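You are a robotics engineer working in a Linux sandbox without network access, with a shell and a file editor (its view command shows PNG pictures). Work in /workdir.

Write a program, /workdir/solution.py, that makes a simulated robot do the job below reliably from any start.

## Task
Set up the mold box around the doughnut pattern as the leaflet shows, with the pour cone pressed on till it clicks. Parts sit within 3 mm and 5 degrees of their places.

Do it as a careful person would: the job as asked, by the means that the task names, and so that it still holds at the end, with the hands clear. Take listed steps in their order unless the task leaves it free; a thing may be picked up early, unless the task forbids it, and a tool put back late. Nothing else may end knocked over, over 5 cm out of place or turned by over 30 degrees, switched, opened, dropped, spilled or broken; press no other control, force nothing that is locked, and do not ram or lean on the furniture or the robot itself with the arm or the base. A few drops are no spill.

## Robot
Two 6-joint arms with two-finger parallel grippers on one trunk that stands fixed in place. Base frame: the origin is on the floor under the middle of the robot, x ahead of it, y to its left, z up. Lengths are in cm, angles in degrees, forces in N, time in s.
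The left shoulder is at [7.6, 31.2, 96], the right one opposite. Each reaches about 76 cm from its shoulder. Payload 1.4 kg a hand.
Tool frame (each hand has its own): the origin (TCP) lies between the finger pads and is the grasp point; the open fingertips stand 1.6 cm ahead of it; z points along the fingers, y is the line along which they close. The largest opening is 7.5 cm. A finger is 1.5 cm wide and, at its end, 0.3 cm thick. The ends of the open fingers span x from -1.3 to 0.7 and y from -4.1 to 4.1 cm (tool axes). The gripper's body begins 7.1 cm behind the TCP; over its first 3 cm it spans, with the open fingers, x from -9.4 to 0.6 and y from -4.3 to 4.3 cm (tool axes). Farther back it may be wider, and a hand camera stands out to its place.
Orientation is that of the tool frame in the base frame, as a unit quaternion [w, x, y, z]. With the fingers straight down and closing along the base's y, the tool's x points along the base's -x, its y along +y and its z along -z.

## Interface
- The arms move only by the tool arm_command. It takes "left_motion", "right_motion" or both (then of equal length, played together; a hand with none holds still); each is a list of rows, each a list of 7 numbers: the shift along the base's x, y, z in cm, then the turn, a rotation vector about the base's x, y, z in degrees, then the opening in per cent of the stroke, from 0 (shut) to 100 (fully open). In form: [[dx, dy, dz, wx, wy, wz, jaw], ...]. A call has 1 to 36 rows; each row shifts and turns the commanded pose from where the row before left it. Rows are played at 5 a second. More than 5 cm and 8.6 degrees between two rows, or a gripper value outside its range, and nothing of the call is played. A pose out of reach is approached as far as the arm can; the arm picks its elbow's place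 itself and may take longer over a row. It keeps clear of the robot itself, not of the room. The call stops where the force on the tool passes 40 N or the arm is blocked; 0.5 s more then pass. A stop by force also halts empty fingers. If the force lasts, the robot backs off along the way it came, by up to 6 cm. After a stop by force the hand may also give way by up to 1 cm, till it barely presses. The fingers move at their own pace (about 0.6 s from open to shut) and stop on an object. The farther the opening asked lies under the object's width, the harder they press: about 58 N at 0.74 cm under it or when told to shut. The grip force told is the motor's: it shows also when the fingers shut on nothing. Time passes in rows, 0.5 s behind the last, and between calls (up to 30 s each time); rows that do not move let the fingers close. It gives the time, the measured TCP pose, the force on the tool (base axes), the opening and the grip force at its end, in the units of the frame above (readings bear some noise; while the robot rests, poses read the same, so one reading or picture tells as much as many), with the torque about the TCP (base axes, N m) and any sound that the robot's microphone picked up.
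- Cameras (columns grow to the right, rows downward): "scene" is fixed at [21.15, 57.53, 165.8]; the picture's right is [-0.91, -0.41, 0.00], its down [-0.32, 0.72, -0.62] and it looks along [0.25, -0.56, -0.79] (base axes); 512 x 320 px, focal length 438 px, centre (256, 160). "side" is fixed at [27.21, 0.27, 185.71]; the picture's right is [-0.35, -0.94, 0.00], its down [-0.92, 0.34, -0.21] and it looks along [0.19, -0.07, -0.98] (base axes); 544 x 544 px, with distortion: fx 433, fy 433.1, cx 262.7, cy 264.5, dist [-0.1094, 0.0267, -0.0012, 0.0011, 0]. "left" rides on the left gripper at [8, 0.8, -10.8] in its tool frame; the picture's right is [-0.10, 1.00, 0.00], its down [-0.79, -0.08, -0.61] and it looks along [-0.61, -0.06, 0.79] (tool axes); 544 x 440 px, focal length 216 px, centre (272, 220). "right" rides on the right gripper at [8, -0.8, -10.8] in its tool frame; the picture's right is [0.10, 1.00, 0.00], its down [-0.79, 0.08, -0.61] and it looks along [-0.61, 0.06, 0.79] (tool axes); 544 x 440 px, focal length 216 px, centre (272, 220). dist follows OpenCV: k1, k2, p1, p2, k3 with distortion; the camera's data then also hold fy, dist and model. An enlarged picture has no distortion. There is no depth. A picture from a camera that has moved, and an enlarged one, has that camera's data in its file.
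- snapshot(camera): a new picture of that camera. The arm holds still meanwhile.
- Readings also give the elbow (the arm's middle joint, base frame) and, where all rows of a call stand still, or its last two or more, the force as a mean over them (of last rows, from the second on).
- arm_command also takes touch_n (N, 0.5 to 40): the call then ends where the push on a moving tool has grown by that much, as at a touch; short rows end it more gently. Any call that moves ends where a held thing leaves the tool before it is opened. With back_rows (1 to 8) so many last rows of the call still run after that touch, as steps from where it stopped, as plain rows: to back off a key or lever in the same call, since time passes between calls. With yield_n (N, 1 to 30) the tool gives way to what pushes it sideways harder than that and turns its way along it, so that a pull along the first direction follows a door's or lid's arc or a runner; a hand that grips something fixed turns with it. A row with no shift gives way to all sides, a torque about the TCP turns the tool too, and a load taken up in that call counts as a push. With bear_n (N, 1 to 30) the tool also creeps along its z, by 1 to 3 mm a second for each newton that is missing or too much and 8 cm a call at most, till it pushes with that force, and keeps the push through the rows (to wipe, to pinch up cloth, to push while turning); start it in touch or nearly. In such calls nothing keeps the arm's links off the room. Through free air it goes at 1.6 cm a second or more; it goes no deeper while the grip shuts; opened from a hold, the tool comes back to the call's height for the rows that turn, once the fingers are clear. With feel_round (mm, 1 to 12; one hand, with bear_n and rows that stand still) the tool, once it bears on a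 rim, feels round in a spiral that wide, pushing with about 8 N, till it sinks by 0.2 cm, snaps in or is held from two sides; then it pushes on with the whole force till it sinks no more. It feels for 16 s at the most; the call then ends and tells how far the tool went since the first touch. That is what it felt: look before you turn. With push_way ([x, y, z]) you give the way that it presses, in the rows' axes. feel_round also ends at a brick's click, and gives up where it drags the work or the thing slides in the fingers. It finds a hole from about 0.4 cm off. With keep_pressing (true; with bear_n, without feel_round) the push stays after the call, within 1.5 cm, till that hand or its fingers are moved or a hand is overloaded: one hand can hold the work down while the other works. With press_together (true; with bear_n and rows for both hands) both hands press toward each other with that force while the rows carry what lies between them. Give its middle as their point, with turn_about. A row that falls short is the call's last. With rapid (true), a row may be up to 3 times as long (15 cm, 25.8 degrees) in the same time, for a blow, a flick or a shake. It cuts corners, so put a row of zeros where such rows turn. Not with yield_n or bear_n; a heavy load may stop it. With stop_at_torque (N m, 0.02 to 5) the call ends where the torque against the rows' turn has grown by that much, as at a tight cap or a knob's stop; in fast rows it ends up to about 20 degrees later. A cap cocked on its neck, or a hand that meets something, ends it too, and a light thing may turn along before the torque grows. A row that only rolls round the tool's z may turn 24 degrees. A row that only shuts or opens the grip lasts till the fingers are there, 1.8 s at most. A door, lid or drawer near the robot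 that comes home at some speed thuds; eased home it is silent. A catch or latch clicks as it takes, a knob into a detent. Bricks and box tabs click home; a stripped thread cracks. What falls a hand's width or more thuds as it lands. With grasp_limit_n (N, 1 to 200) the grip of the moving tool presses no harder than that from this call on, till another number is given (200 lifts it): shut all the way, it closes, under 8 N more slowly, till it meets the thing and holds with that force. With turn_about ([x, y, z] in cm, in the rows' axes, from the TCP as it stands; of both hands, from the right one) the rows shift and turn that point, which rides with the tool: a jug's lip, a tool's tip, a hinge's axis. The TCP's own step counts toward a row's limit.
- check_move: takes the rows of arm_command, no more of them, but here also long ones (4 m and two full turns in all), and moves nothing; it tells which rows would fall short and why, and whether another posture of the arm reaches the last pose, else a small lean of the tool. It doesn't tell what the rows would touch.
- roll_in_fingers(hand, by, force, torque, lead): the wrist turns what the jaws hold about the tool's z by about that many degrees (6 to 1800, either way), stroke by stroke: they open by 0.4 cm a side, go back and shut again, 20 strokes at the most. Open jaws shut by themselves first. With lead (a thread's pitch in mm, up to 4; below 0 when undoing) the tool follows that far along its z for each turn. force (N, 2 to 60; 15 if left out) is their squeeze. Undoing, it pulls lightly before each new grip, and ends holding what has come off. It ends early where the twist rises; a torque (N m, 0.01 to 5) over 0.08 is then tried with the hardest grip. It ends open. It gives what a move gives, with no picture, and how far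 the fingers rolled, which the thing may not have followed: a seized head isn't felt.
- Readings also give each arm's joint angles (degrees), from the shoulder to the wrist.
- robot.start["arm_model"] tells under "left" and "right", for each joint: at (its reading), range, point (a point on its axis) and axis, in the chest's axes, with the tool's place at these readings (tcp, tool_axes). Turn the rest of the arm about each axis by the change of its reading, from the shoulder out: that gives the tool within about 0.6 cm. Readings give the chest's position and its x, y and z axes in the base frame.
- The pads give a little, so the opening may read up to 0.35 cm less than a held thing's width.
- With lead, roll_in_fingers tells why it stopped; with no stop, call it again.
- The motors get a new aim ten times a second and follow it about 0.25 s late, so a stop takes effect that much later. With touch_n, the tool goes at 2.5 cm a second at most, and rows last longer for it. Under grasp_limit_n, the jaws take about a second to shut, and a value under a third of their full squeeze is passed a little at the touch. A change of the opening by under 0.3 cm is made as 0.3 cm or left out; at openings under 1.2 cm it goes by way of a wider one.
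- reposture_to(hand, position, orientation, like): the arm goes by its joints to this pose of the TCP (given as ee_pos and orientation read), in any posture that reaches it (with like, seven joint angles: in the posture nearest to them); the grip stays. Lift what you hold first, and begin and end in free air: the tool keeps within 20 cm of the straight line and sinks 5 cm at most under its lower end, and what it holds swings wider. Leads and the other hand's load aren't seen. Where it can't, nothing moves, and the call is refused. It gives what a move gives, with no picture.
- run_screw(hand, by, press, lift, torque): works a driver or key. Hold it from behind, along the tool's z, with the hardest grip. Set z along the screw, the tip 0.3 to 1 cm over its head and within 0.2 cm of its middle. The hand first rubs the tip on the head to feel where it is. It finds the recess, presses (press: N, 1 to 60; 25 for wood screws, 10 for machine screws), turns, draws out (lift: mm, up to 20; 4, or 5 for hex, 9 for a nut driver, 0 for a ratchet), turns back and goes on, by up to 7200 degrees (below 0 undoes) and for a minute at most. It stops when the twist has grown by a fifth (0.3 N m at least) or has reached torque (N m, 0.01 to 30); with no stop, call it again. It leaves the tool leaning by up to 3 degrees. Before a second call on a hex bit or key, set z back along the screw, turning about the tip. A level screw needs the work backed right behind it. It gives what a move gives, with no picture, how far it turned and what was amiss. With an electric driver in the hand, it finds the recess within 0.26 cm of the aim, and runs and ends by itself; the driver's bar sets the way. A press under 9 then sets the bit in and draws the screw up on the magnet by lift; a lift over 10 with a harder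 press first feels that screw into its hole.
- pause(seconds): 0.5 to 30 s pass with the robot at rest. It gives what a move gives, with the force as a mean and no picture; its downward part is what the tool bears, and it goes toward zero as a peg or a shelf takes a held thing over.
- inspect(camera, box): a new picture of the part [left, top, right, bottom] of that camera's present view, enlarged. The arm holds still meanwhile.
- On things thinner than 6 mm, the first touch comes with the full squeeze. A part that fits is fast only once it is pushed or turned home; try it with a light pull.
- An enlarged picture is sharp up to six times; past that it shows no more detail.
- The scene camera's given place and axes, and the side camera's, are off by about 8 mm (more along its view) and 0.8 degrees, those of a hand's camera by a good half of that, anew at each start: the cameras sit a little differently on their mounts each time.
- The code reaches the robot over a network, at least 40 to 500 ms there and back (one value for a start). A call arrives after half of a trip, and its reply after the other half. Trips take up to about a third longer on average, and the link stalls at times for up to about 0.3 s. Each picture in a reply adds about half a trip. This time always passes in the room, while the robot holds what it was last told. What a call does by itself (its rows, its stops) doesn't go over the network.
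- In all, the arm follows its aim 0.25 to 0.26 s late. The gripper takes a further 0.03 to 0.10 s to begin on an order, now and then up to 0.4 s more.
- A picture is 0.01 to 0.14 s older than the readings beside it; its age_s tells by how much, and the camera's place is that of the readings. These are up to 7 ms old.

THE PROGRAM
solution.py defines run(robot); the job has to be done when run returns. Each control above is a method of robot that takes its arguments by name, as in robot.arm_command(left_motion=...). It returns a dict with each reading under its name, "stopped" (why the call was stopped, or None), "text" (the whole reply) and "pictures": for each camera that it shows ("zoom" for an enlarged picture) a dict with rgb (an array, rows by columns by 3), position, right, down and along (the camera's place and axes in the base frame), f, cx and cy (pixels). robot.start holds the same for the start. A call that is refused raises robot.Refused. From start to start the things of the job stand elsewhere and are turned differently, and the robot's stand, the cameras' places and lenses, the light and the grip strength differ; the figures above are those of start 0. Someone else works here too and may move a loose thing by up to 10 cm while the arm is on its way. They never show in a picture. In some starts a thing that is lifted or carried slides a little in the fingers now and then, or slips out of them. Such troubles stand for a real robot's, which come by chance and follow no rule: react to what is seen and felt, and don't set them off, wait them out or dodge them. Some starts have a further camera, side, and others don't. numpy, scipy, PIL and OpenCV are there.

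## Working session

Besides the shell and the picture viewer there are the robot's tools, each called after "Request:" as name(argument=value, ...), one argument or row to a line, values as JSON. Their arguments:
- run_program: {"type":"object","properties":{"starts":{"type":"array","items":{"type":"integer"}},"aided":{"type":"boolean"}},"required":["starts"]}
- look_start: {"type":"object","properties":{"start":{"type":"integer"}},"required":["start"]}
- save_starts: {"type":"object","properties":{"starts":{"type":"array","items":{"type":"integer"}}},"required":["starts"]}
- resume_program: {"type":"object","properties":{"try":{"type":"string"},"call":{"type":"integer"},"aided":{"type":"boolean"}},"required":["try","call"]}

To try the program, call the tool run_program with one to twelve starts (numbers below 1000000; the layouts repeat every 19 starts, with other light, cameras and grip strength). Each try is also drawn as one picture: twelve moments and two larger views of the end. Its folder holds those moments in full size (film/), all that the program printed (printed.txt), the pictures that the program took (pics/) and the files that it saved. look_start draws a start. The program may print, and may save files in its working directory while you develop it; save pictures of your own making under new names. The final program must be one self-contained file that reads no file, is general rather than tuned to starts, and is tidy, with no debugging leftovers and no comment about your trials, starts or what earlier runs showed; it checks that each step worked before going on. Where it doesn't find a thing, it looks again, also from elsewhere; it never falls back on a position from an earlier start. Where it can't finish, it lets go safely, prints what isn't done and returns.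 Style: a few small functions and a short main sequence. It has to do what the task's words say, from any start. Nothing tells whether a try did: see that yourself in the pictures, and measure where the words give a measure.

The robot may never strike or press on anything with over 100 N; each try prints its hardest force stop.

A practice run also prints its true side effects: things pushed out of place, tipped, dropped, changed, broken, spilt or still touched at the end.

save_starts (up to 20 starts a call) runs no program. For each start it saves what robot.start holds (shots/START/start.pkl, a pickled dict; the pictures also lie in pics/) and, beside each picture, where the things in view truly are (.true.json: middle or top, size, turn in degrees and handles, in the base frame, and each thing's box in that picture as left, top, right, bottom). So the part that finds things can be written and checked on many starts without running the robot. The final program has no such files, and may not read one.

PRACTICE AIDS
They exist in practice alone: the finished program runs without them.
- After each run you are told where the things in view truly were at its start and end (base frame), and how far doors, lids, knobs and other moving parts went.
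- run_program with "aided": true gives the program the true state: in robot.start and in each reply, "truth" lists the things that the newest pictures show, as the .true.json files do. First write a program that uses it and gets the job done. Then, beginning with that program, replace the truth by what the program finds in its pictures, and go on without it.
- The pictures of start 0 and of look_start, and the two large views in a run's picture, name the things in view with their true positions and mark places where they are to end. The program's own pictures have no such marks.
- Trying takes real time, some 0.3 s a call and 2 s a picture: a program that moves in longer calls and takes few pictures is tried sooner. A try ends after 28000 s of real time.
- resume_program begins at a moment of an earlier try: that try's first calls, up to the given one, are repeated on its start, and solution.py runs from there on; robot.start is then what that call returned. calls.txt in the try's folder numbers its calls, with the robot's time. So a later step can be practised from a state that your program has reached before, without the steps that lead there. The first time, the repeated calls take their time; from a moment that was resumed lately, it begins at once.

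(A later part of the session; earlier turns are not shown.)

```bash
cd /workdir/dev; cat src/30_vision.py src/40_arm.py
```

```text
# ---------------------------------------------------------------- pictures and outline fitting

def ramp(value, low, high):
    return np.clip((value - low) / (high - low), 0, 1)


def likeness(kind, rgb):
    """How well colours, given relative to the table's grey, match a kind of thing (0 to 1)."""
    r, g, b = rgb[..., 0], rgb[..., 1], rgb[..., 2]

    def excess(one, other):
        return (one - other) / (one + other + 0.1)

    if kind in ("panel", "panels"):
        return ramp(excess(b, r), 0.08, 0.22)
    if kind == "post":
        return ramp(rgb.max(-1), 0.7, 0.35) * ramp(excess(b, r), 0.3, 0.15)
    if kind == "fingertips":
        return ramp(rgb.max(-1), 0.9, 0.5)
    if kind == "cone":
        return ramp(excess(r, b), 0.12, 0.3) * ramp(excess(g, b), 0.03, 0.12)
    if kind == "icing":
        return ramp(excess(r, g), 0.06, 0.14) * ramp(excess(b, g), 0.0, 0.05)
    return ramp(excess(r, np.minimum(g, b)), 0.07, 0.18)


def sample(image, pixels):
    flat = pixels.reshape(len(pixels), -1, 2).astype(np.float32)
    values = cv2.remap(image, flat[..., 0], flat[..., 1], cv2.INTER_LINEAR,
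                       borderMode=cv2.BORDER_REPLICATE)
    return values.reshape(pixels.shape[:-1] + image.shape[2:])


def camera_of(data):
    camera = pose(data["position"])
    axes = np.c_[data["right"], data["down"], data["along"]]
    camera[:3, :3] = Rotation.from_matrix(axes).as_matrix()
    return camera


class Picture:
    """A picture with its colours relative to the table's grey and the camera's believed pose."""

    def __init__(self, data, camera, grey, hand):
        self.rgb = data["rgb"].astype(np.float32) / np.float32(grey)
        self.size = np.array(self.rgb.shape[1::-1])
        self.focal = data["f"]
        self.centre = np.array([data["cx"], data["cy"]]) - 0.5
        self.data, self.camera, self.hand = data, camera, hand

    @property
    def eye(self):
        return self.camera[:3, 3]

    def project(self, points):
        seen = apply(inv(self.camera), points)
        return seen[..., :2] / np.maximum(seen[..., 2:], 0.01) * self.focal + self.centre

    def contains(self, pixels):
        return ((pixels > 3) & (pixels < self.size - 4)).all(-1)


def solid_outline(picture, corners):
    """Points along a convex solid's silhouette, with their outward normals in the picture."""
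    depth = apply(inv(picture.camera), corners)[:, 2] - 1
    ahead = depth > 0
    if ahead.sum() < 2:
        return np.zeros((0, 3)), np.zeros((0, 2))
    share = (depth[ahead, None] / (depth[ahead, None] - depth[~ahead]))[..., None]
    cuts = corners[ahead, None] * (1 - share) + corners[~ahead] * share
    corners = np.vstack([corners[ahead], cuts.reshape(-1, 3)])
    ring = corners[cv2.convexHull(np.float32(picture.project(corners)), returnPoints=False)[:, 0]]
    edges = np.roll(ring, -1, 0) - ring
    lengths = norm(edges, axis=1) + 1e-9
    ends = np.cumsum(lengths)
    step = 3 * norm(ring.mean(0) - picture.eye) / picture.focal
    along = np.arange(step / 2, ends[-1], step)
    k = np.searchsorted(ends, along)
    points = ring[k] + edges[k] * (1 - (ends[k] - along) / lengths[k])[:, None]
    ways = picture.project(ring[k] + edges[k]) - picture.project(ring[k])
    return points, ways[:, ::-1] * [1, -1] / (norm(ways, axis=1)[:, None] + 1e-9)


def faces_toward(solid, eye):
    """The corners of those faces of a solid that the eye sees at more than a grazing angle."""
    faces = [(plane[:3], solid.corners[np.abs(solid.corners @ plane[:3] + plane[3]) < 0.01])
             for plane in solid.planes]
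    return [face for normal, face in faces
            if (eye - face.mean(0)) @ normal > 0.16 * norm(eye - face.mean(0))]


def outline(picture, thing, others):
    """The stretches of a thing's silhouette that the picture can show.

    A panel mirrors the room when it is seen edge on, so it is outlined face by face.
    """
    solids = [solid.corners for solid in thing.shape]
    if thing.kind == "panel":
        solids = faces_toward(thing.shape[0], apply(inv(thing.pose), picture.eye)) or solids
    pieces = [solid_outline(picture, apply(thing.pose, corners)) for corners in solids]
    points, normals = (np.vstack(part) for part in zip(*pieces))
    keep = picture.contains(picture.project(points))
    points, normals = points[keep], normals[keep]
    keep = np.ones(len(points), bool)
    if thing.kind not in ("plate", "panel"):
        pixel = (points - picture.eye) @ picture.camera[:3, 2:3] / picture.focal
        outside = points + 1.5 * pixel * normals @ picture.camera[:3, :2].T
        keep = ~thing.blocks(picture.eye, outside, reach=9)
    for other in others:
        keep &= ~other.blocks(picture.eye, points, margin=0.12)
    return points[keep], normals[keep]


def edge_evidence(picture, kinds, pixels, normals, span):
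    """Offsets across the outline, and how much each looks like the thing's edge at each point."""
    step = max(0.5, span / 12)
    offsets = np.arange(-round(span / step) - 4, round(span / step) + 5) * step
    image = cv2.GaussianBlur(picture.rgb, (0, 0), max(0.6, 0.7 * step))
    line = pixels[:, None] + offsets[:, None] * normals[:, None]
    sideways = (normals[:, ::-1] * [-1, 1])[:, None]
    colours = np.mean([sample(image, line + k * sideways) for k in (-1.2, 0, 1.2)], 0)
    contrast = norm(colours[:, 5:-3] - colours[:, 3:-5], axis=2)
    for kind in set(kinds) - {"plate"}:
        match = likeness(kind, colours[kinds == kind])
        inside, outside = match[:, :-8], match[:, 8:] * (0.4 if kind == "panel" else 1)
        contrast[kinds == kind] *= 0.5 * np.clip(inside - outside, 0, 1)
    return offsets[4:-4], contrast


def importance(slopes, spread):
    """Weights, 1 on average, that favour the few points which alone pin some movement down."""
    lever = (slopes @ inv(slopes.T @ slopes + np.diag(spread ** -2.0)) * slopes).sum(1)
    return 0.5 + 0.5 * lever / lever.mean()


def best_shift(offsets, contrast, slopes, here, spread):
    """Random search for the pose change that lays most of the outline on edges."""
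    merit = contrast / (contrast + max(0.04, np.median(contrast.max(1))))
    merit *= importance(slopes, spread)[:, None]
    span, rows = offsets[-1], np.arange(len(merit))
    stiffness = np.diag(spread ** -2.0) + slopes.T @ slopes / len(merit) * (2.5 / span) ** 2
    root = np.linalg.cholesky(inv(stiffness))
    random = np.random.default_rng(0)
    best = np.zeros((1, 7))
    for width in (1, 0.4, 0.25, 0.15, 0.1):
        trials = best[np.arange(900) % len(best)] + width * random.normal(size=(900, 7)) @ root.T
        trials = np.vstack([best, trials])
        cells = np.rint((trials @ slopes.T + span) / (offsets[1] - offsets[0])).astype(int)
        inside = (cells >= 0) & (cells < len(offsets))
        score = (merit[rows, np.clip(cells, 0, len(offsets) - 1)] * inside).mean(1)
        score -= 0.004 * (((here + trials) / spread) ** 2).sum(1)
        best = trials[np.argsort(-score)[:12]]
    return best[0]


def nearest_shift(offsets, contrast, slopes, here, spread):
    """Robust least squares on the nearest edges; also gives which points found one."""
    span, rows = offsets[-1], np.arange(len(contrast))
    k = np.argmax((contrast * np.exp(-0.5 * (offsets / span) ** 2))[:, 1:-1], 1) + 1
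    before, peak, after = (contrast[rows, k + i] for i in (-1, 0, 1))
    bend = np.minimum(before - 2 * peak + after, -1e-9)
    goal = offsets[k] + 0.5 * (offsets[1] - offsets[0]) * np.clip((before - after) / bend, -1, 1)
    strength, step = ramp(peak, 0.012, 0.04) * importance(slopes, spread), np.zeros(7)
    for scale in (0.6, 0.4, 0.25, 0.25):
        weight = strength / (1 + ((goal - slopes @ step) / (scale * span)) ** 2) ** 2
        weight *= min(0.5, 25 / len(weight))
        step = np.linalg.solve(slopes.T @ (slopes * weight[:, None]) + np.diag(spread ** -2.0),
                               slopes.T @ (weight * goal) - here / spread ** 2)
    return step, strength * (np.abs(goal - slopes @ step) < 1.5)


def fit(picture, thing, spread, others=(), span=12, pivot=None, riders=()):
    """Moves a copy of the thing till its outline, and those of its riders, lie on the picture's edges.

    spread holds the likely shifts and turns about the pivot's axes (the thing's own if left out).
    The outline may also swell or shrink a little, as blur and glare make it do.
    The copy's support is the share of the visible outline that was found, its count the points.
    """
    pivot = thing.pose if pivot is None else pivot
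    spread, here, found = np.r_[spread, 1.5], np.zeros(7), np.zeros(1)

    def motion(x):
        return pivot @ pose(x[:3], x[3:6]) @ inv(pivot)

    for span in [span / 2 ** k for k in range(5) if span / 2 ** k > 4] + [4, 3, 2.5]:
        group = [each.moved(motion(here)) for each in (thing, *riders)]
        lines = [outline(picture, each, [*others, *(rest for rest in group if rest is not each)])
                 for each in group]
        points, normals = (np.vstack(part) for part in zip(*lines))
        if len(points) < 12:
            found = np.zeros(1)
            break
        pixels, own = picture.project(points), apply(inv(motion(here)), points)
        slopes = np.array([((picture.project(apply(motion(here + nudge), own)) - pixels)
                            * normals).sum(1) / 0.001 for nudge in 0.001 * np.eye(7)]).T
        slopes[:, 6] = 1
        kinds = np.repeat([each.kind for each in group], [len(line[0]) for line in lines])
        evidence = edge_evidence(picture, kinds, pixels + here[6] * normals, normals, span)
        if span > 4:
            step = best_shift(*evidence, slopes, here, spread)
        else:
            step, found = nearest_shift(*evidence, slopes, here, spread)
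        here = here + step
    result = thing.moved(motion(here))
    result.support, result.count, result.swell = found.mean(), found.sum(), here[6]
    return result


def best_fit(picture, thing, spread, others, pivot=None):
    """A fit that is tried with an ever wider search till nearly all of the outline is found."""
    fits = []
    for span, share in ((16, 0.4), (40, 1), (80, 1.6)):
        fits.append(fit(picture, thing, np.multiply(spread, share), others, span, pivot))
        if fits[-1].support > 0.95:
            break
    return max(fits, key=lambda found: found.support - 0.03 * fits.index(found))


# ---------------------------------------------------------------- arms

LINKS = [(0 * Z, Z), (2 * X, Y), (26.4 * Z, Y), (25.2 * Z, Y), (7.39 * Z, X), (0 * Z, Z)]
TCP = np.array([4.43, 0, 16.62])
STRETCH = 51.4                                   # shoulder to wrist with the elbow almost straight
JOINT_RANGE = np.array([[-140, -85, 0, -72, -84, -115], [140, 115, 158, 100, 84, 115]])
JOINT_STIFFNESS = np.repeat([560, 28], 3)        # N cm per degree
STROKE = 7.5
HEADROOM = 9.5                                   # over the table, for crossing it


def chain(base, angles):
    """The frames of the six joints and of the tool."""
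    frames = [pose(base)]
    for (offset, axis), angle in zip(LINKS, angles):
        frames.append(frames[-1] @ pose(offset, axis * angle))
    return frames[1:] + [frames[-1] @ pose(TCP)]


def joints(base, tool):
    """Joint angles for a tool pose, and the stretch that it asks for.

    A pose that is too far away is drawn in toward the shoulder, keeping height and orientation.
    """
    wrist = apply(tool, -TCP) - base
    swing = np.degrees(np.arctan2(wrist[1], wrist[0]))
    axes = (pose(turn=-Z * swing) @ tool)[:3, :3]
    pitch, side, roll = Rotation.from_matrix(axes).as_euler("YXZ")
    out = np.hypot(*wrist[:2]) - 2 - 7.39 * np.sin(pitch)
    up = wrist[2] - 7.39 * np.cos(pitch)
    stretch = np.hypot(out, up)
    length = np.clip(stretch, 5, STRETCH)
    rise = np.arccos(np.clip(up / length, -1, 1))
    shoulder = rise - np.arccos((26.4 ** 2 + length ** 2 - 25.2 ** 2) / (2 * 26.4 * length))
    elbow = np.arccos((length ** 2 - 26.4 ** 2 - 25.2 ** 2) / (2 * 26.4 * 25.2))
    bend = pitch % (2 * np.pi) - shoulder - elbow
    return np.r_[swing, np.degrees([shoulder, elbow, bend, side, roll])], stretch


class Arm:
    """One arm with its camera. Poses are true ones, unless they are called readings or aims."""

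    def __init__(self, robot, side):
        self.robot, self.side = robot, side
        self.base = np.r_[robot.start["arm_model"][side]["point"][0][:2], 0] \
            + robot.start["chest position"]
        self.errors = np.zeros(15)           # joint offsets, camera mount, shift of the base
        self.sightings = []                  # pairs of reading and true camera pose
        self.tcp_seen = None                 # the TCP in camera axes, as the fingertips show it
        self.trim = np.eye(4)                # what the last look at the plate left unexplained
        self.sag = np.zeros(6)
        self.grey = None
        self.jaw = STROKE
        self.held = None                     # the part in the fingers, with its pose in the tool's frame
        self.note(robot.start)
        self.aim = self.reading
        self.mount = inv(self.reading) @ camera_of(robot.start["pictures"][side])

    def note(self, reply):
        w, x, y, z = reply[self.side + "_orientation"]
        self.reading = pose(reply[self.side + "_ee_pos"],
                            Rotation.from_quat([x, y, z, w]).as_rotvec(degrees=True))
        self.gap = reply[self.side + "_finger_gap"]
        self.force = np.array(reply[self.side + "_ft_force"])
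        self.reply = reply

    def modelled(self, reading, errors):
        return chain(self.base + errors[12:], joints(self.base, reading)[0] + errors[:6])[-1]

    def lens(self, errors):
        return self.mount @ pose(errors[6:9], errors[9:12])

    @property
    def tool(self):
        return self.trim @ self.modelled(self.reading, self.errors)

    @property
    def load(self):
        return [Thing(self.held.kind, self.tool @ self.held.pose)] if self.held else []

    def carrying(self, frame):
        """The tool pose that gives the held part this pose."""
        return frame @ inv(self.held.pose)

    def angles(self, tool):
        """The joint readings at which the tool truly has this pose, and the stretch."""
        angles, stretch = joints(self.base + self.errors[12:], inv(self.trim) @ tool)
        return angles - self.errors[:6], stretch

    def slack(self, tool):
        """How much farther the arm could stretch at this pose; negative if it is out of reach."""
        angles, stretch = self.angles(tool)
        spare = np.minimum(angles - JOINT_RANGE[0], JOINT_RANGE[1] - angles)[[0, 1, 3, 4, 5]]
        return min(STRETCH - stretch, (stretch - 14), spare.min() / 3)

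    def aim_for(self, tool, push=None, offset=0):
        """The command that brings the tool to a pose, where its load pushes with the given force."""
        angles = self.angles(tool)[0] + self.sag + offset
        if push is not None:
            *frames, end = chain(self.base, angles)
            tip = apply(end, self.held.place if self.held else 0 * Z)
            torques = [np.cross(tip - frame[:3, 3], push) @ frame[:3, :3] @ axis
                       for frame, (_, axis) in zip(frames, LINKS)]
            angles = angles + torques / JOINT_STIFFNESS
        return chain(self.base, angles)[-1]

    def send(self, aims, pace=3.0, rest=1, **options):
        """Plays straight stretches through the aims, at pace cm a row."""
        rows = []
        for aim in aims:
            step = change(self.aim, aim)
            count = int(max(norm(step[:3]) / pace, norm(step[3:]) / min(7.5, 2 + 2 * pace))) + 1
            rows += [[*(step / count)]] * count
            self.aim = aim
        rows = [[*map(float, row), 100 * self.jaw / STROKE] for row in rows + [[0] * 6] * rest]
        for first in range(0, len(rows), 36):
            self.note(self.robot.arm_command(**{self.side + "_motion": rows[first:first + 36]},
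                                             **options))
            halted = self.reply["stopped"] or "out of reach" in self.reply["text"]
            if halted:
                self.aim = self.reading
            if self.held and self.gap < 0.4 * WIDTH[self.held.kind]:
                kind, self.held = self.held.kind, None
                raise Trouble("the %s slipped out of the fingers" % kind)
            if halted:
                return False
        return True

    def move(self, *tools, pace=3.0):
        """Goes through the poses in straight lines, as far as they are within reach."""
        aims, here = [], self.tool
        for tool in tools:
            step = change(here, tool)
            count = int(max(norm(step[:3]) / pace, norm(step[3:]) / 7)) + 1
            aims += [self.aim_for(changed(here, step * (k + 1) / count)) for k in range(count)]
            here = tool
        return self.send(aims, pace * 1.3)

    def travel(self, tool):
        """Goes up, across by the joints and down, so that hand and load pass over everything."""
        points = np.vstack([hand_points(self.jaw)] + ([self.held.corners()] if self.held else []))

        def lifted(frame):
            return raised(frame, max(0, TABLE + HEADROOM - apply(frame, points)[:, 2].min()))

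        self.sag = np.zeros(6)
        first, last = (self.angles(lifted(end))[0] for end in (self.tool, tool))
        count = int(np.abs(last - first).max() / 12) + 2
        way = [lifted(self.trim @ chain(self.base + self.errors[12:], angles + self.errors[:6])[-1])
               for angles in np.linspace(first, last, count)]
        if not self.move(*way, tool):
            raise Trouble("the %s arm was stopped on its way" % self.side)

    def shiver(self, tools, size, fade=False, pushes=None):
        """Goes through the poses, one a row, shaking every joint so that friction can't hold it."""
        aims, pushes = [], [None] * len(tools) if pushes is None else pushes
        for k, (tool, push) in enumerate(zip(tools, pushes)):
            swing = size * (-1) ** k * (1 - (k + 1) / len(tools) if fade else 1)
            aims.append(self.aim_for(tool, push, swing * np.array([0.6, 0.6, 0.8, 1, 1, 1.5])))
        return self.send(aims + [self.aim_for(tools[-1], pushes[-1])], pace=4)

    def guide(self, *stages, size=0.3):
        """Leads the held part through stages of (rows, its pose, the force it pushes with)."""
        tools, pushes = [], []
        for (_, start, before), (rows, end, after) in zip(stages, stages[1:]):
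            tools += [self.carrying(frame) for frame in between(start, end, rows)]
            pushes += list(np.linspace(before, after, rows + 1)[1:])
        return self.shiver(tools, size, pushes=pushes)

    def settle(self, tool, within=0.08):
        """Comes to rest at a pose in free air, learning how far the joints sag below their aims."""
        for _ in range(3):
            self.shiver([tool] * 12, 0.7, fade=True)
            self.sag += 0.8 * np.clip(self.angles(tool)[0] - self.angles(self.tool)[0], -0.6, 0.6)
            if norm(change(self.tool, tool)[:3]) < within:
                break

    def grip(self, opening, force=200):
        self.jaw = opening
        self.send([], rest=2, grasp_limit_n=force)

    def look(self):
        data = self.robot.snapshot(camera=self.side)["pictures"][self.side]
        self.reading = camera_of(data) @ inv(self.mount)
        return self.picture(data, self.reading)

    def picture(self, data, reading):
        tool = self.trim @ self.modelled(reading, self.errors)
        grey = self.grey if self.grey is not None else np.median(data["rgb"][:190], axis=(0, 1))
        return Picture(data, tool @ self.lens(self.errors), grey, gripper(tool, self.gap))

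    def zoom(self, picture, points, margin=12):
        """An enlarged picture of the part of this look's picture that holds the points."""
        pixels = np.clip(picture.project(points), 0, picture.size)
        low, high = pixels.min(0) - margin, pixels.max(0) + margin
        half = picture.size / 2 * np.clip(((high - low) / picture.size).max(), 0.2, 0.9)
        middle = np.clip((low + high) / 2, half, picture.size - half)
        area = [int(v) for v in np.r_[middle - half, middle + half]]
        data = self.robot.inspect(camera=self.side, box=area)["pictures"]["zoom"]
        return Picture(data, picture.camera, self.grey, picture.hand)

    def fingers(self):
        return gripper(self.tool, self.gap)

    def see_fingertips(self, picture):
        tips, roots = ([Solid(solid.corners + Y * side * self.gap / 2) for side in (1, -1)
                        for solid in finger(side)[part]] for part in (slice(2), slice(2, 4)))
        tips, roots = Thing("fingertips", self.tool, tips), Thing("palm", self.tool, roots)
        tips = fit(self.zoom(picture, tips.corners(), 20), tips, [0.4] * 6, [roots], span=24)
        if tips.support > 0.35:
            self.tcp_seen = apply(inv(picture.camera), tips.place)

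    def calibrate(self):
        """Fits joint offsets, camera mount and base shift to the plate's and the fingertips' looks."""
        likely = np.r_[5, [2.5] * 5, [0.35] * 3, [0.4] * 3, 2.5, 2.5, 1.2]

        def misfit(errors):
            gaps = [change(self.modelled(reading, errors), camera @ inv(self.lens(errors)))
                    / np.repeat([0.12, 0.25], 3) for reading, camera in self.sightings]
            if self.tcp_seen is not None:
                gaps.append((inv(self.lens(errors))[:3, 3] - self.tcp_seen) / 0.05)
            return np.concatenate(gaps + [errors / likely])

        self.errors = least_squares(misfit, self.errors, method="lm", ftol=1e-4).x
        self.trim = np.eye(4)
```

```bash
cd /workdir/dev; cat src/50_finding.py src/60_planning.py
```

```text
# ---------------------------------------------------------------- finding things

CELL = 0.25
GRID = np.stack(np.meshgrid(np.arange(22, 92, CELL), np.arange(-55, 55, CELL), indexing="ij"), -1)


def plan_view(picture, image, height, hidden_by=()):
    """An image of the picture laid onto the level at this height, and where that level is seen."""
    points = np.dstack([GRID, np.full(GRID.shape[:2], TABLE + height)])
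    pixels = picture.project(points)
    seen = picture.contains(pixels)
    for thing in hidden_by:
        shadow = np.zeros(image.shape[:2], np.float32)
        for solid in thing.shape:
            corners = np.clip(picture.project(apply(thing.pose, solid.corners)), -9e3, 9e3)
            cv2.fillConvexPoly(shadow, cv2.convexHull(corners.astype(np.int32)), 1)
        seen &= sample(cv2.dilate(shadow, np.ones((9, 9))), pixels) < 0.1
    return sample(image, pixels), seen


def peaks(score, count, apart):
    """The highest cells of a plan view, as (score, x, y), at least so many cm apart."""
    score, found = score.copy(), []
    for _ in range(count):
        cell = np.unravel_index(np.argmax(score), score.shape)
        found.append((score[cell], *GRID[cell]))
        score[norm(GRID - GRID[cell], axis=2) < apart] = -np.inf
    return found


def plate_guesses(picture, hand):
    """Plate poses whose rim and sockets line up with the directions of the picture's edges."""
    view, seen = plan_view(picture, picture.rgb, PLATE_TOP, hand)
    view = cv2.GaussianBlur(view, (0, 0), 0.7)
    slope = cv2.Sobel(view, -1, 0, 1) + 1j * cv2.Sobel(view, -1, 1, 0)
    field = (slope ** 2).sum(2) / ((np.abs(slope) ** 2).sum(2) + 0.06) * seen
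    field = [cv2.GaussianBlur(np.float32(part), (0, 0), 1.5) for part in (field.real, field.imag)]
    sides = [(solid.corners[:, :2].mean(0), np.ptp(solid.corners[:, 0]) / 2)
             for solid in SHAPES["plate"]]
    rim = np.array([(complex(*middle) + normal * half * (1 + 1j * t), normal)
                    for middle, half in sides for normal in (1, 1j, -1, -1j)
                    for t in np.linspace(-0.9, 0.9, 30 if half > 2 else 5)])
    guesses = []
    for yaw, scale in itertools.product(range(-45, 45, 5), (0.92, 1, 1.08)):
        places, normals = (rim * np.exp(1j * np.radians(yaw))).T
        cells = np.rint(np.c_[places.real, places.imag] * scale / CELL).astype(int) + 54
        kernel = np.zeros((109, 109), complex)
        np.add.at(kernel, tuple(cells.T), normals ** 2)
        score = cv2.filter2D(field[0], -1, kernel.real) + cv2.filter2D(field[1], -1, kernel.imag)
        value, x, y = peaks(score, 1, 0)[0]
        guesses.append((value, x, y, yaw, scale))
    poses = []
    for _, x, y, yaw, scale in sorted(guesses, reverse=True)[:5]:
        place = picture.eye + (np.array([x, y, TABLE + PLATE_TOP]) - picture.eye) / scale
        poses.append(pose(place, Z * yaw))
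    return poses


def find_plate(picture, hand):
    fits = [fit(picture, Thing("plate", guess), [1, 1, 1.5, 4, 4, 4], hand)
            for guess in plate_guesses(picture, hand)]
    best = max(fits, key=lambda plate: plate.count * plate.support)
    return best if best.support > 0.85 and best.count > 70 else None


def table_grey(picture, plate):
    angles = np.radians(np.arange(0, 360, 3))
    ring = [(r * np.cos(a), r * np.sin(a), -PLATE_TOP) for r in (12.5, 15) for a in angles]
    pixels = picture.project(apply(plate.pose, ring))
    return np.median(sample(picture.data["rgb"], pixels[picture.contains(pixels)]), 0)


def agreement(pictures, measure, heights):
    """Plan view of how well all pictures, at all these heights, bear out a measure of colour."""
    total, count = 0, 0
    for picture in pictures:
        image = np.float32(measure(picture.rgb))
        for height in heights:
            view, seen = plan_view(picture, image, height, picture.hand)
            total, count = total + view * seen, count + seen
    return np.float32(total / (count + 0.3 * len(heights)))


def standing(kind, x, y, yaw=0):
    return Thing(kind, pose([x, y, TABLE + (RACK_FLOOR if kind == "panels" else 0)], Z * yaw))


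def refit(picture, thing, others, doubt=0.6, yaws=(0,)):
    """The best fit of a thing that stands on the table within about doubt cm of its old place."""
    span = np.clip(2.5 * doubt * picture.focal / norm(thing.place - picture.eye), 5, 48)
    spread = [doubt, doubt, 0.2, 0.5, 0.5, 8 if thing.kind in ("post", "panels") else 2]
    fits = [fit(picture, Thing(thing.kind, thing.pose @ pose(turn=Z * yaw), thing.shape), spread,
                others + picture.hand, span) for yaw in yaws]
    return max(fits, key=lambda found: found.support)


def detect(kind, pictures, known, number, plate):
    """Up to so many things of a kind that stand on the table and show in several pictures."""
    colour, heights, yaws, blur = {"doughnut": ("icing", (1.4,), (0,), 1.5),
                                   "cone": ("cone", (2, 3.4), (0,), 0.7),
                                   "post": ("post", (0.5, 3.5, 6.5), (0, 30, 60), 0.4),
                                   "panels": ("panels", (3, 5.5), range(-80, 90, 20), 3)}[kind]
    score = agreement(pictures, lambda rgb: likeness(colour, rgb), heights)
    score = (cv2.GaussianBlur(score, (0, 0), blur / CELL)
             - cv2.GaussianBlur(score, (0, 0), (2 * blur + 1.5) / CELL))
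    score[np.abs((GRID - plate.place[:2]) @ plate.pose[:2, :2]).max(2) < 9] = -1
    rated = []
    for _, x, y in peaks(score, 3 * number + 2, 2.5 * blur + 1):
        guess = standing(kind, x, y)
        near = sorted(pictures, key=lambda picture: norm(picture.eye - guess.place))
        near = [picture for picture in near if len(outline(picture, guess, picture.hand)[0])
                > 0.6 * len(outline(picture, guess, [])[0]) + 8][:4]
        fits = [refit(picture, guess, known, 0.5 + blur / 4, yaws) for picture in near]
        if len(fits) > 1:
            middle = np.median([found.place for found in fits], 0)
            merits = [found.support * ramp(norm(found.place - middle), 1.5, 0.5) for found in fits]
            rated.append((np.mean(merits), fits[np.argmax(merits)]))
    things = []
    for merit, found in sorted(rated, key=lambda pair: -pair[0]):
        if merit > (0.45 if kind == "panels" else 0.6) and \
                all(norm(found.place - other.place) > 2.6 for other in things):
            things.append(standing(kind, *found.place[:2], yaw_of(found.pose)))
    return things[:number]


def detect_clutter(pictures, known):
    """Low coloured things other than the known ones, as columns."""
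    score = agreement(pictures, lambda rgb: ramp(np.ptp(rgb, axis=-1) / rgb.max(-1).clip(0.5),
                                                 0.15, 0.3), (1, 2.8))
    places = GRID[::5, ::5][score[::5, ::5] > 0.85]
    for thing in known:
        places = places[thing.distance(np.c_[places, np.full(len(places), TABLE + 1)]) > 1.2]
    return [standing("clutter", x, y) for x, y in places
            if any(norm(thing.place[:2] - (x, y)) < 16 for thing in known)]
# ---------------------------------------------------------------- ways into the seats

Plan = namedtuple("Plan", "cost arm grip start goal stages last")
STRAIGHT = [(0, [], np.eye(4))]                  # the way to a place in the open


def seats(kind):
    """Where parts of a kind belong, in the plate's frame."""
    if kind == "post":
        return [pose([SOCKET_OFFSET * i, SOCKET_OFFSET * j, -SOCKET_DEPTH]) for i, j in CORNERS]
    if kind == "panel":
        return [pose(turn=Z * angle) @ pose(Y * SOCKET_OFFSET) for angle in (0, 90, 180, 270)]
    return [pose(Z * (PIN_SHOULDER if kind == "cone" else 0))]


def corner_first(i, j):
    """Stages that dip one corner of a post into its socket, slide it home and right the post."""
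    def leaning(lean, inset, depth):
        corner = np.array([i, j, 0])
        return pose(corner * (1.03 - inset) + Z * (SOCKET_DEPTH - depth),
                    np.cross(Z, corner) * lean) @ pose(-corner)

    down = 5 if i > 0 else 1.5
    return [(0, leaning(11, 0.35, -0.7), (0, 0, 0)),
            (6, leaning(11, 0.35, 0.4), (0, 0, -1.5)),
            (6, leaning(11, 0.3, 0.45), (0, 2.5 * j, -2)),
            (6, leaning(11, 0, 0.5), (2 * i, 2 * j, -down)),
            (12, leaning(0, 0, 0.6), (2 * i, 2 * j, -0.9 * down))]


def edge_first(side, rest):
    """Stages that rub one lower edge of a panel into the slots, then right it to a lean of rest."""
    def leaning(lean, inset, depth):
        return pose([0, side * (0.31 - inset), HEIGHT["panel"] - depth],
                    -X * side * lean) @ pose(-Y * side * WIDTH["panel"] / 2)

    return [(0, leaning(17, 0.4, -0.6), (0, 0, 0)),
            (5, leaning(17, 0.4, 0.1), (0, 0, -0.3)),
            (5, leaning(17, 0.4, 0.2), (0, 0, -2.2)),
            (12, leaning(17, 0, 0.2), (0, 1.2 * side, -2.8)),
            (8, leaning(17, 0.4, 0.2), (0, -0.6 * side, -3)),
            (12, leaning(17, 0, 0.3), (0, 1.4 * side, -3.2)),
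            (14, leaning(rest, 0.06, 0.55), (0, 0.4 * side, -3.5))]


def entries(kind):
    """Ways into a seat: (cost, stages of rows, pose in the seat's frame and push, pose to let go at).

    A panel whose slots are almost out of reach is let go while it still leans toward the hand.
    """
    if kind == "post":
        return [(0 if i > 0 else 4, corner_first(i, j), np.eye(4)) for i, j in CORNERS]
    if kind == "panel":
        return [(0, edge_first(side, 0), np.eye(4)) for side in (1, -1)] + [
            (1 + rest / 3, edge_first(side, rest), edge_first(side, rest)[-1][1] @ pose(-Z * 5 / rest))
            for side in (1, -1) for rest in (4, 8, 12)]
    return [(0, [(0, pose(Z * (3.2 if kind == "doughnut" else 1.4)), (0, 0, 0)),
                 (12, pose(Z * 0.4), (0, 0, 0))], pose(Z * 0.15 * (kind == "doughnut")))]


# ---------------------------------------------------------------- planning grasps

def surface(shape, spacing):
    """Points that cover a shape: its solids' corners, and points on the lines between them."""
    points = []
    for solid in shape:
        corners = solid.corners[::max(1, len(solid.corners) // 16)]
        for a, b in itertools.combinations(corners, 2):
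            points += list(np.linspace(a, b, int(norm(a - b) / spacing) + 2))
    points = np.array(points)
    return points[np.unique(np.rint(points / spacing), axis=0, return_index=True)[1]]


FINGER_POINTS = np.vstack([surface(finger(1)[:2], 0.45), surface(finger(1)[2:], 0.9)])
BODY_POINTS = np.vstack([surface(SHAPES["palm"], 1.4), surface(SHAPES["camera"], 0.8)])


def hand_points(opening):
    left = FINGER_POINTS + Y * opening / 2
    return np.vstack([left, left * [1, -1, 1], BODY_POINTS])


def clearance(points, obstacles):
    points = points[points[:, 2] < max(points[:, 2].min() + 0.1, TABLE + 10)]
    gaps = [points[:, 2].min() - TABLE + 0.4, 2]
    for thing in obstacles:
        near = points[norm(points[:, :2] - thing.place[:2], axis=1) < thing.radius + 2]
        if len(near):
            gaps.append(thing.distance(near).min())
    return min(gaps)


def grips(kind, rough=False):
    """Ways to hold a part: (cost, tool pose in the part's frame). Rough ones only serve to shift it."""
    height, bite, best = {"doughnut": (1.0, 1.15, 20), "cone": (2.9, 0.6, 20),
                          "post": (5.2, 0.0, 50), "panel": (4.4, 0.0, 25)}[kind]
    return [(abs(tilt - best) / 30 + abs(along) / 4 + abs(skew) / 10,
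             tool_pose([along, 0, height], skew, tilt) @ pose(-Z * bite))
            for tilt in range(10, 75, 5)
            for along in ((-3.6, -2.4, -1.2, 0, 1.2) if kind == "panel" else (0,))
            for skew in ((-30, -15, 0, 15, 30, 45) if kind == "post" and rough else (0,))]


def turned(kind, frame):
    """The poses of a part that can't be told apart from this one."""
    step = {"post": 90, "panel": 180}.get(kind, 15)
    return [frame @ pose(turn=Z * angle) for angle in range(0, 360, step)]


def strain(arm, tools, opening, obstacles):
    """How awkward it is for the arm to take all these poses; infinite if it can't."""
    outward = tools[0][:2, 3] - arm.base[:2]
    if tools[0][:2, 0] @ outward > 0.4 * norm(outward):
        return np.inf
    slack = min(arm.slack(tool) for tool in tools + [raised(tools[-1], 2)])
    if slack < 0.2:
        return np.inf
    room = min(clearance(apply(tool, hand_points(opening)), obstacles) for tool in tools)
    twist = np.abs(arm.angles(tools[0])[0][4:]).sum() / 200
    return twist + 1.5 * ramp(slack, 3, 0) ** 2 + 3 * ramp(room, 1.3, 0) ** 2 if room > 0.1 else np.inf


def stances(holds, kind, frame, ways, opening, obstacles):
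    """For each hold (arm, cost, grip), the best (cost, part's pose, stages, last pose) at a place."""
    table = []
    for arm, cost, grip in holds:
        rated = []
        for seat, (extra, stages, last) in itertools.product(turned(kind, frame), ways):
            tools = [seat @ each @ grip for each in [last] + [stage[1] for stage in stages[1::-1]]]
            rated.append((cost / 2 + extra + strain(arm, tools, opening, obstacles), seat, stages, last))
        table.append(min(rated, key=lambda stance: stance[0]))
    return table


def best_transfer(holds, takings, settings):
    """The cheapest plan from the tables of stances at its two ends."""
    return min((Plan(taking[0] + setting[0], arm, grip, taking[1], *setting[1:])
                for (arm, _, grip), taking, setting in zip(holds, takings, settings)),
               key=lambda plan: plan.cost)
```

```bash
cd /workdir/dev; cat src/70_bench.py src/80_handling.py
```

```text
# ---------------------------------------------------------------- the bench

VIEWS = [([40, 8, 99], -5, 18), ([44, 6, 97], -25, 28), ([46, 16, 97], -70, 25),
         ([43, 24, 101], 0, 30), ([40, 36, 102], -20, 12), ([35, 24, 101], 0, 3)]
PARKING = ([29, 41, 101], -55, 15)


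def mirrored(arm, view):
    """A view, given for the left arm, as a tool pose of either arm."""
    (x, y, z), heading, tilt = view
    side = np.sign(arm.base[1])
    return tool_pose([x, y * side, z], heading * side, tilt)


class Bench:
    """What is known of the things on the table. The plate, as first seen, fixes the frame."""

    def __init__(self, robot):
        self.arms = [Arm(robot, side) for side in ("left", "right")]
        self.plate = None
        self.loose = []                      # parts that wait on the table or in the rack
        self.mounted = []                    # parts in their seats
        self.fixtures = []                   # the rack and other things to keep clear of
        self.vacated = []                    # places on the table that parts were taken from

    def things(self, but=None):
        everything = [Thing("pin", self.plate.pose)] + self.mounted + self.loose + self.fixtures
        return [thing for thing in everything if thing is not but]

    def obstacles(self, but=None):
        return self.things(but) + [Thing("slab", self.plate.pose)]

    def screens(self, but=None):
        """The things that may hide others in a picture."""
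        return [thing for thing in self.things(but) if thing.kind != "clutter"]

    def free_seats(self, kind):
        """The seats of a kind that are still empty, farthest first."""
        free = [seat for seat in self.plate.pose @ seats(kind) if not any(
            part.kind == kind and norm(part.place - seat[:3, 3]) < 1 for part in self.mounted)]
        return sorted(free, key=lambda seat: -seat[0, 3])

    def park(self, arm):
        if norm(change(arm.tool, mirrored(arm, PARKING))) > 8:
            arm.trim = np.eye(4)
            arm.travel(mirrored(arm, PARKING))

    def partner(self, arm):
        return self.arms[self.arms[0] is arm]

    def sight(self, arm, picture):
        """Uses a picture from afar to calibrate the arm against the plate."""
        shift = None
        if arm.sightings:
            shift = self.locate(picture, [0.5] * 3 + [1.5] * 3, 12, picture.camera)
        elif seen := find_plate(picture, picture.hand):
            arm.grey = table_grey(picture, seen)
            arm.see_fingertips(picture)
            self.plate = self.plate or Thing("plate", pose([*seen.place[:2], TABLE + PLATE_TOP],
                                                           Z * yaw_of(seen.pose)))
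            shift = self.plate.pose @ inv(seen.pose)
        if shift is not None:
            arm.sightings.append((arm.reading, shift @ picture.camera))
            arm.calibrate()

    def views(self, arm):
        """Poses to look from: high over the table, then, once the plate is known, low before it."""
        yield from (mirrored(arm, view) for view in VIEWS)
        if arm.sightings:
            way = self.plate.place - arm.base
            for swing, tilt in ((-30, 40), (30, 25)):
                view = tool_pose(self.plate.place - 5 * way / norm(way) + 12 * Z,
                                 np.degrees(np.arctan2(way[1], way[0])) + swing, tilt)
                if arm.slack(view) > 0:
                    yield view

    def survey(self):
        """Looks the table over with both hands and finds the parts that are still to be set."""
        pictures = []
        for arm in self.arms:
            self.park(self.partner(arm))
            arm.trim, arm.jaw, looks = np.eye(4), STROKE, []
            for view in self.views(arm):
                arm.travel(view)
                arm.settle(view)
                picture = arm.look()
                looks.append((picture.data, arm.reading))
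                self.sight(arm, picture)
            if len(arm.sightings) < 3:
                raise Trouble("the base plate was not found")
            pictures += [arm.picture(*look) for look in looks]
        self.loose, self.fixtures = [], []
        for kind, number in (("doughnut", 1), ("cone", 1), ("post", 4)):
            number -= sum(part.kind == kind for part in self.mounted)
            if number:
                self.loose += detect(kind, pictures, self.screens(), number, self.plate)
        for row in detect("panels", pictures, self.screens(), 1, self.plate):
            self.fixtures.append(Thing("rack", raised(row.pose, -RACK_FLOOR)))
            self.loose += [Thing("panel", row.pose @ pose(Y * RACK_PITCH * k))
                           for k in (-1.5, -0.5, 0.5, 1.5)]
        self.fixtures += detect_clutter(pictures, self.obstacles())

    def locate(self, picture, spread, span, pivot):
        """How the camera's believed pose must move for the plate and its parts to fit the picture."""
        riders = [part for part in self.mounted if part.kind != "doughnut"]
        hiding = [thing for thing in self.screens() if thing not in riders] + picture.hand \
            + [part for arm in self.arms for part in arm.load]
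        seen = fit(picture, self.plate, spread, hiding, span, pivot, riders)
        if seen.support > (0.7 if riders else 0.8) and seen.count > 50:
            return self.plate.pose @ inv(seen.pose)
        return None

    def align(self, arm, picture, doubt=0.3):
        """Uses a picture from near the plate to trim the arm's idea of where its hand is."""
        span = max(8, 4 * doubt * picture.focal / norm(picture.eye - self.plate.place))
        shift = self.locate(picture, [doubt] * 3 + [2.5 * doubt] * 3, span, arm.tool)
        if shift is not None:
            arm.trim, picture.camera = shift @ arm.trim, shift @ picture.camera
            picture.hand = arm.fingers()
        return shift is not None


# ---------------------------------------------------------------- choosing and taking parts

SQUEEZE = {"doughnut": 5, "cone": 200, "post": 200, "panel": 200}
STARTED = {"doughnut": (0.55, 0.55, 1.6), "cone": (0.5, 0.5, 0.75),      # offsets from the seat of a
           "post": (0.5, 0.5, 0.9), "panel": (0.8, 0.5, 5.2)}            # part that has found its way in


def all_holds(bench, kind, rough=False):
    return [(arm, *grip) for arm in bench.arms for grip in grips(kind, rough)]


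def choose(bench, kind):
    """The part for the farthest free seat, picked so that the rest can be set too, and its plan."""
    parts, holds = [part for part in bench.loose if part.kind == kind], all_holds(bench, kind)
    if not parts:
        raise Trouble("no %s was found" % kind)
    takings = [stances(holds, kind, part.pose, STRAIGHT, OPENING[kind], bench.obstacles(part))
               for part in parts]
    settings = [stances(holds, kind, seat, entries(kind), WIDTH[kind] + 1, bench.obstacles())
                for seat in bench.free_seats(kind)]
    plans = [[best_transfer(holds, taking, setting) for taking in takings] for setting in settings]
    first = min(itertools.permutations(range(len(parts))),
                key=lambda order: sum(min(20, row[k].cost) for row, k in zip(plans, order)))[0]
    if plans[0][first].cost < np.inf:
        return parts[first], plans[0][first]
    return parts[first], relay(bench, parts[first], holds, settings[0])


def relay(bench, part, holds, settings):
    """A plan to shift a part to a free place on the table, from which it can go to its seat."""
    kind, obstacles = part.kind, bench.obstacles(part)
    rough = all_holds(bench, kind, rough=True)
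    takings = stances(rough, kind, part.pose, STRAIGHT, OPENING[kind], obstacles)
    rough, takings = ([each for each, taking in zip(table, takings) if taking[0] < np.inf]
                      for table in (rough, takings))
    options = []
    for (x, y), yaw in itertools.product(bench.vacated if rough else [], (-20, 20)):
        spot = pose([x, y, TABLE], Z * yaw)
        if clearance(apply(spot, surface(part.shape, 0.5)) + 2 * Z, obstacles) > 1.5:
            there = stances(rough, kind, spot, STRAIGHT, OPENING[kind], obstacles)
            onward = stances(holds, kind, spot, STRAIGHT, OPENING[kind], obstacles)
            plan = best_transfer(rough, takings, there)
            options.append(plan._replace(cost=plan.cost + best_transfer(holds, onward, settings).cost))
    if not any(plan.cost < np.inf for plan in options):
        raise Trouble("the %s is out of reach" % kind)
    return min(options, key=lambda plan: plan.cost)


def examine(bench, arm, part):
    """Measures a waiting part from where the hand is now; False if it isn't at its old place."""
    picture = arm.look()
    bench.align(arm, picture)
    seen = best_fit(arm.zoom(picture, part.corners(), 35), part, [0.6, 0.6, 0.5, 0.7, 0.7, 8],
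                    bench.screens(part) + picture.hand, pose(part.corners().mean(0)))
    if seen.support < 0.55:
        return False
    step = change(part.pose, seen.pose)
    part.pose = changed(part.pose, step * [1, 1, 0, 0, 0, part.kind in ("post", "panel")])
    arm.trim = raised(arm.trim, -step[2])
    return True


def take(bench, arm, part, grip):
    """Picks a part up."""
    kind = part.kind
    rise = part.corners()[:, 2].max() - apply(part.pose @ grip, 1.6 * Z)[2] + 2.5
    arm.trim, arm.jaw = np.eye(4), OPENING[kind]
    bench.park(bench.partner(arm))
    arm.travel(raised(part.pose @ grip, rise))
    if not examine(bench, arm, part):
        raise Trouble("the %s is not where it was" % kind)
    arm.settle(raised(part.pose @ grip, rise - 1), 0.2)
    arm.move(part.pose @ grip, pace=1.0)
    arm.shiver([part.pose @ grip] * 8, 0.5, fade=True)
    held = Thing(kind, inv(arm.tool) @ part.pose)
    held.pose[1, 3] = inv(grip)[1, 3]
    arm.grip(0, SQUEEZE[kind])
    if not WIDTH[kind] * 0.7 < arm.gap < np.ptp(held.corners()[:, 1]) + 0.3:
        raise Trouble("the grasp missed the %s" % kind)
    bench.loose.remove(part)
    if kind != "panel" and part.place[2] < TABLE + 0.5:
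        bench.vacated.append(part.place[:2])
    arm.held = held
    arm.move(raised(arm.tool, 2.5), pace=0.8)


def see_held(arm, picture):
    """Measures how the part lies in the fingers, where it may have slid or swung."""
    guess, fits = arm.load[0], []
    zoom = arm.zoom(picture, guess.corners(), 35)
    for swing in (0, 10, -10, 22, -22):
        swung = guess.moved(arm.tool @ pose(turn=Y * swing) @ inv(arm.tool))
        fits.append(best_fit(zoom, swung, [0.5, 0.06, 0.5, 0.6, 5, 0.6], picture.hand, arm.tool))
        if fits[-1].support > 0.78:
            break
    seen = max(fits, key=lambda found: found.support - 0.05 * (found is not fits[0]))
    if seen.support > 0.5:
        arm.held.pose = inv(arm.tool) @ seen.pose


# ---------------------------------------------------------------- setting parts

def offset_from(arm, frame):
    return apply(inv(frame), arm.load[0].place)


def take_aim(bench, arm, frame):
    """Holds the part at a pose near the plate, and measures the plate and the part from there."""
    arm.move(arm.carrying(frame))
    arm.settle(arm.carrying(frame), 0.15)
    picture = arm.look()
    bench.align(arm, picture, 0.12) or bench.align(arm, picture, 0.4)
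    see_held(arm, picture)


def enter(arm, seat, stages):
    """Leads the held part through the stages; gives the last one in the base frame."""
    stages = [(rows, seat @ frame, seat[:3, :3] @ push) for rows, frame, push in stages]
    arm.move(arm.carrying(stages[0][1]))
    arm.settle(arm.carrying(stages[0][1]))
    arm.guide(*stages, size=0.4)
    return stages[-1]


def lower(arm, stage, goal, force):
    """Lowers the held part from a stage toward a pose, step by step, as long as it follows."""
    for frame in between(stage[1], goal, int(norm(change(stage[1], goal)[:3]) / 1.3) + 1):
        arm.guide(stage, stage := (7, frame, -Z * force))
        if offset_from(arm, frame)[2] > 0.7:
            break


def click_home(arm, seat):
    """Presses the cone down, harder each time, till it clicks."""
    for force in (10, 15, 20, 26, 32, 38):
        arm.guide((0, seat, -Z * (force - 6)), (4, seat, -Z * force), size=0.2)
        if "snap" in arm.reply["text"] or "click" in arm.reply["text"]:
            return True
    return False


def let_go(arm):
    """Eases off, opens the fingers and lifts the hand clear."""
    arm.shiver([arm.tool] * 5, 0.3, fade=True)
    arm.held = None
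    arm.grip(min(STROKE, arm.gap + 1.5))
    arm.move(raised(arm.tool, 4), pace=1.0)


def put_down(bench, arm, spot):
    """Stands the held part on the table."""
    arm.travel(arm.carrying(raised(spot, 2.5)))
    take_aim(bench, arm, raised(spot, 1.5))
    lower(arm, (0, raised(spot, 1.5), 0 * Z), spot, 2)
    bench.loose.append(Thing(arm.held.kind, spot))
    let_go(arm)


def set_in(bench, arm, seat, stages, last):
    """Brings the held part into its seat and lets go of it."""
    kind = arm.held.kind
    above = raised(seat @ stages[0][1], 1.3)
    arm.travel(raised(arm.carrying(above), 2) @ pose(-3 * Z))
    bench.align(arm, arm.look())
    for _ in range(6):
        take_aim(bench, arm, above)
        stage = enter(arm, seat, stages)
        if (np.abs(offset_from(arm, seat)) < STARTED[kind]).all():
            break
        arm.move(raised(arm.tool, 1.2), pace=0.5)
    else:
        raise Trouble("the %s did not go in" % kind)
    lower(arm, stage, seat @ last, {"doughnut": 0, "panel": 1.5}.get(kind, 4))
    if kind == "cone" and not click_home(arm, seat):
        raise Trouble("the cone did not click")
    let_go(arm)
    bench.mounted.append(Thing(kind, seat))


def advance(bench, kind):
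    """Moves one part of a kind to its seat, or at least to where it can be taken better."""
    part, plan = choose(bench, kind)
    part.pose = plan.start
    take(bench, plan.arm, part, plan.grip)
    if plan.stages:
        set_in(bench, plan.arm, plan.goal, plan.stages, plan.last)
    else:
        put_down(bench, plan.arm, plan.goal)
```

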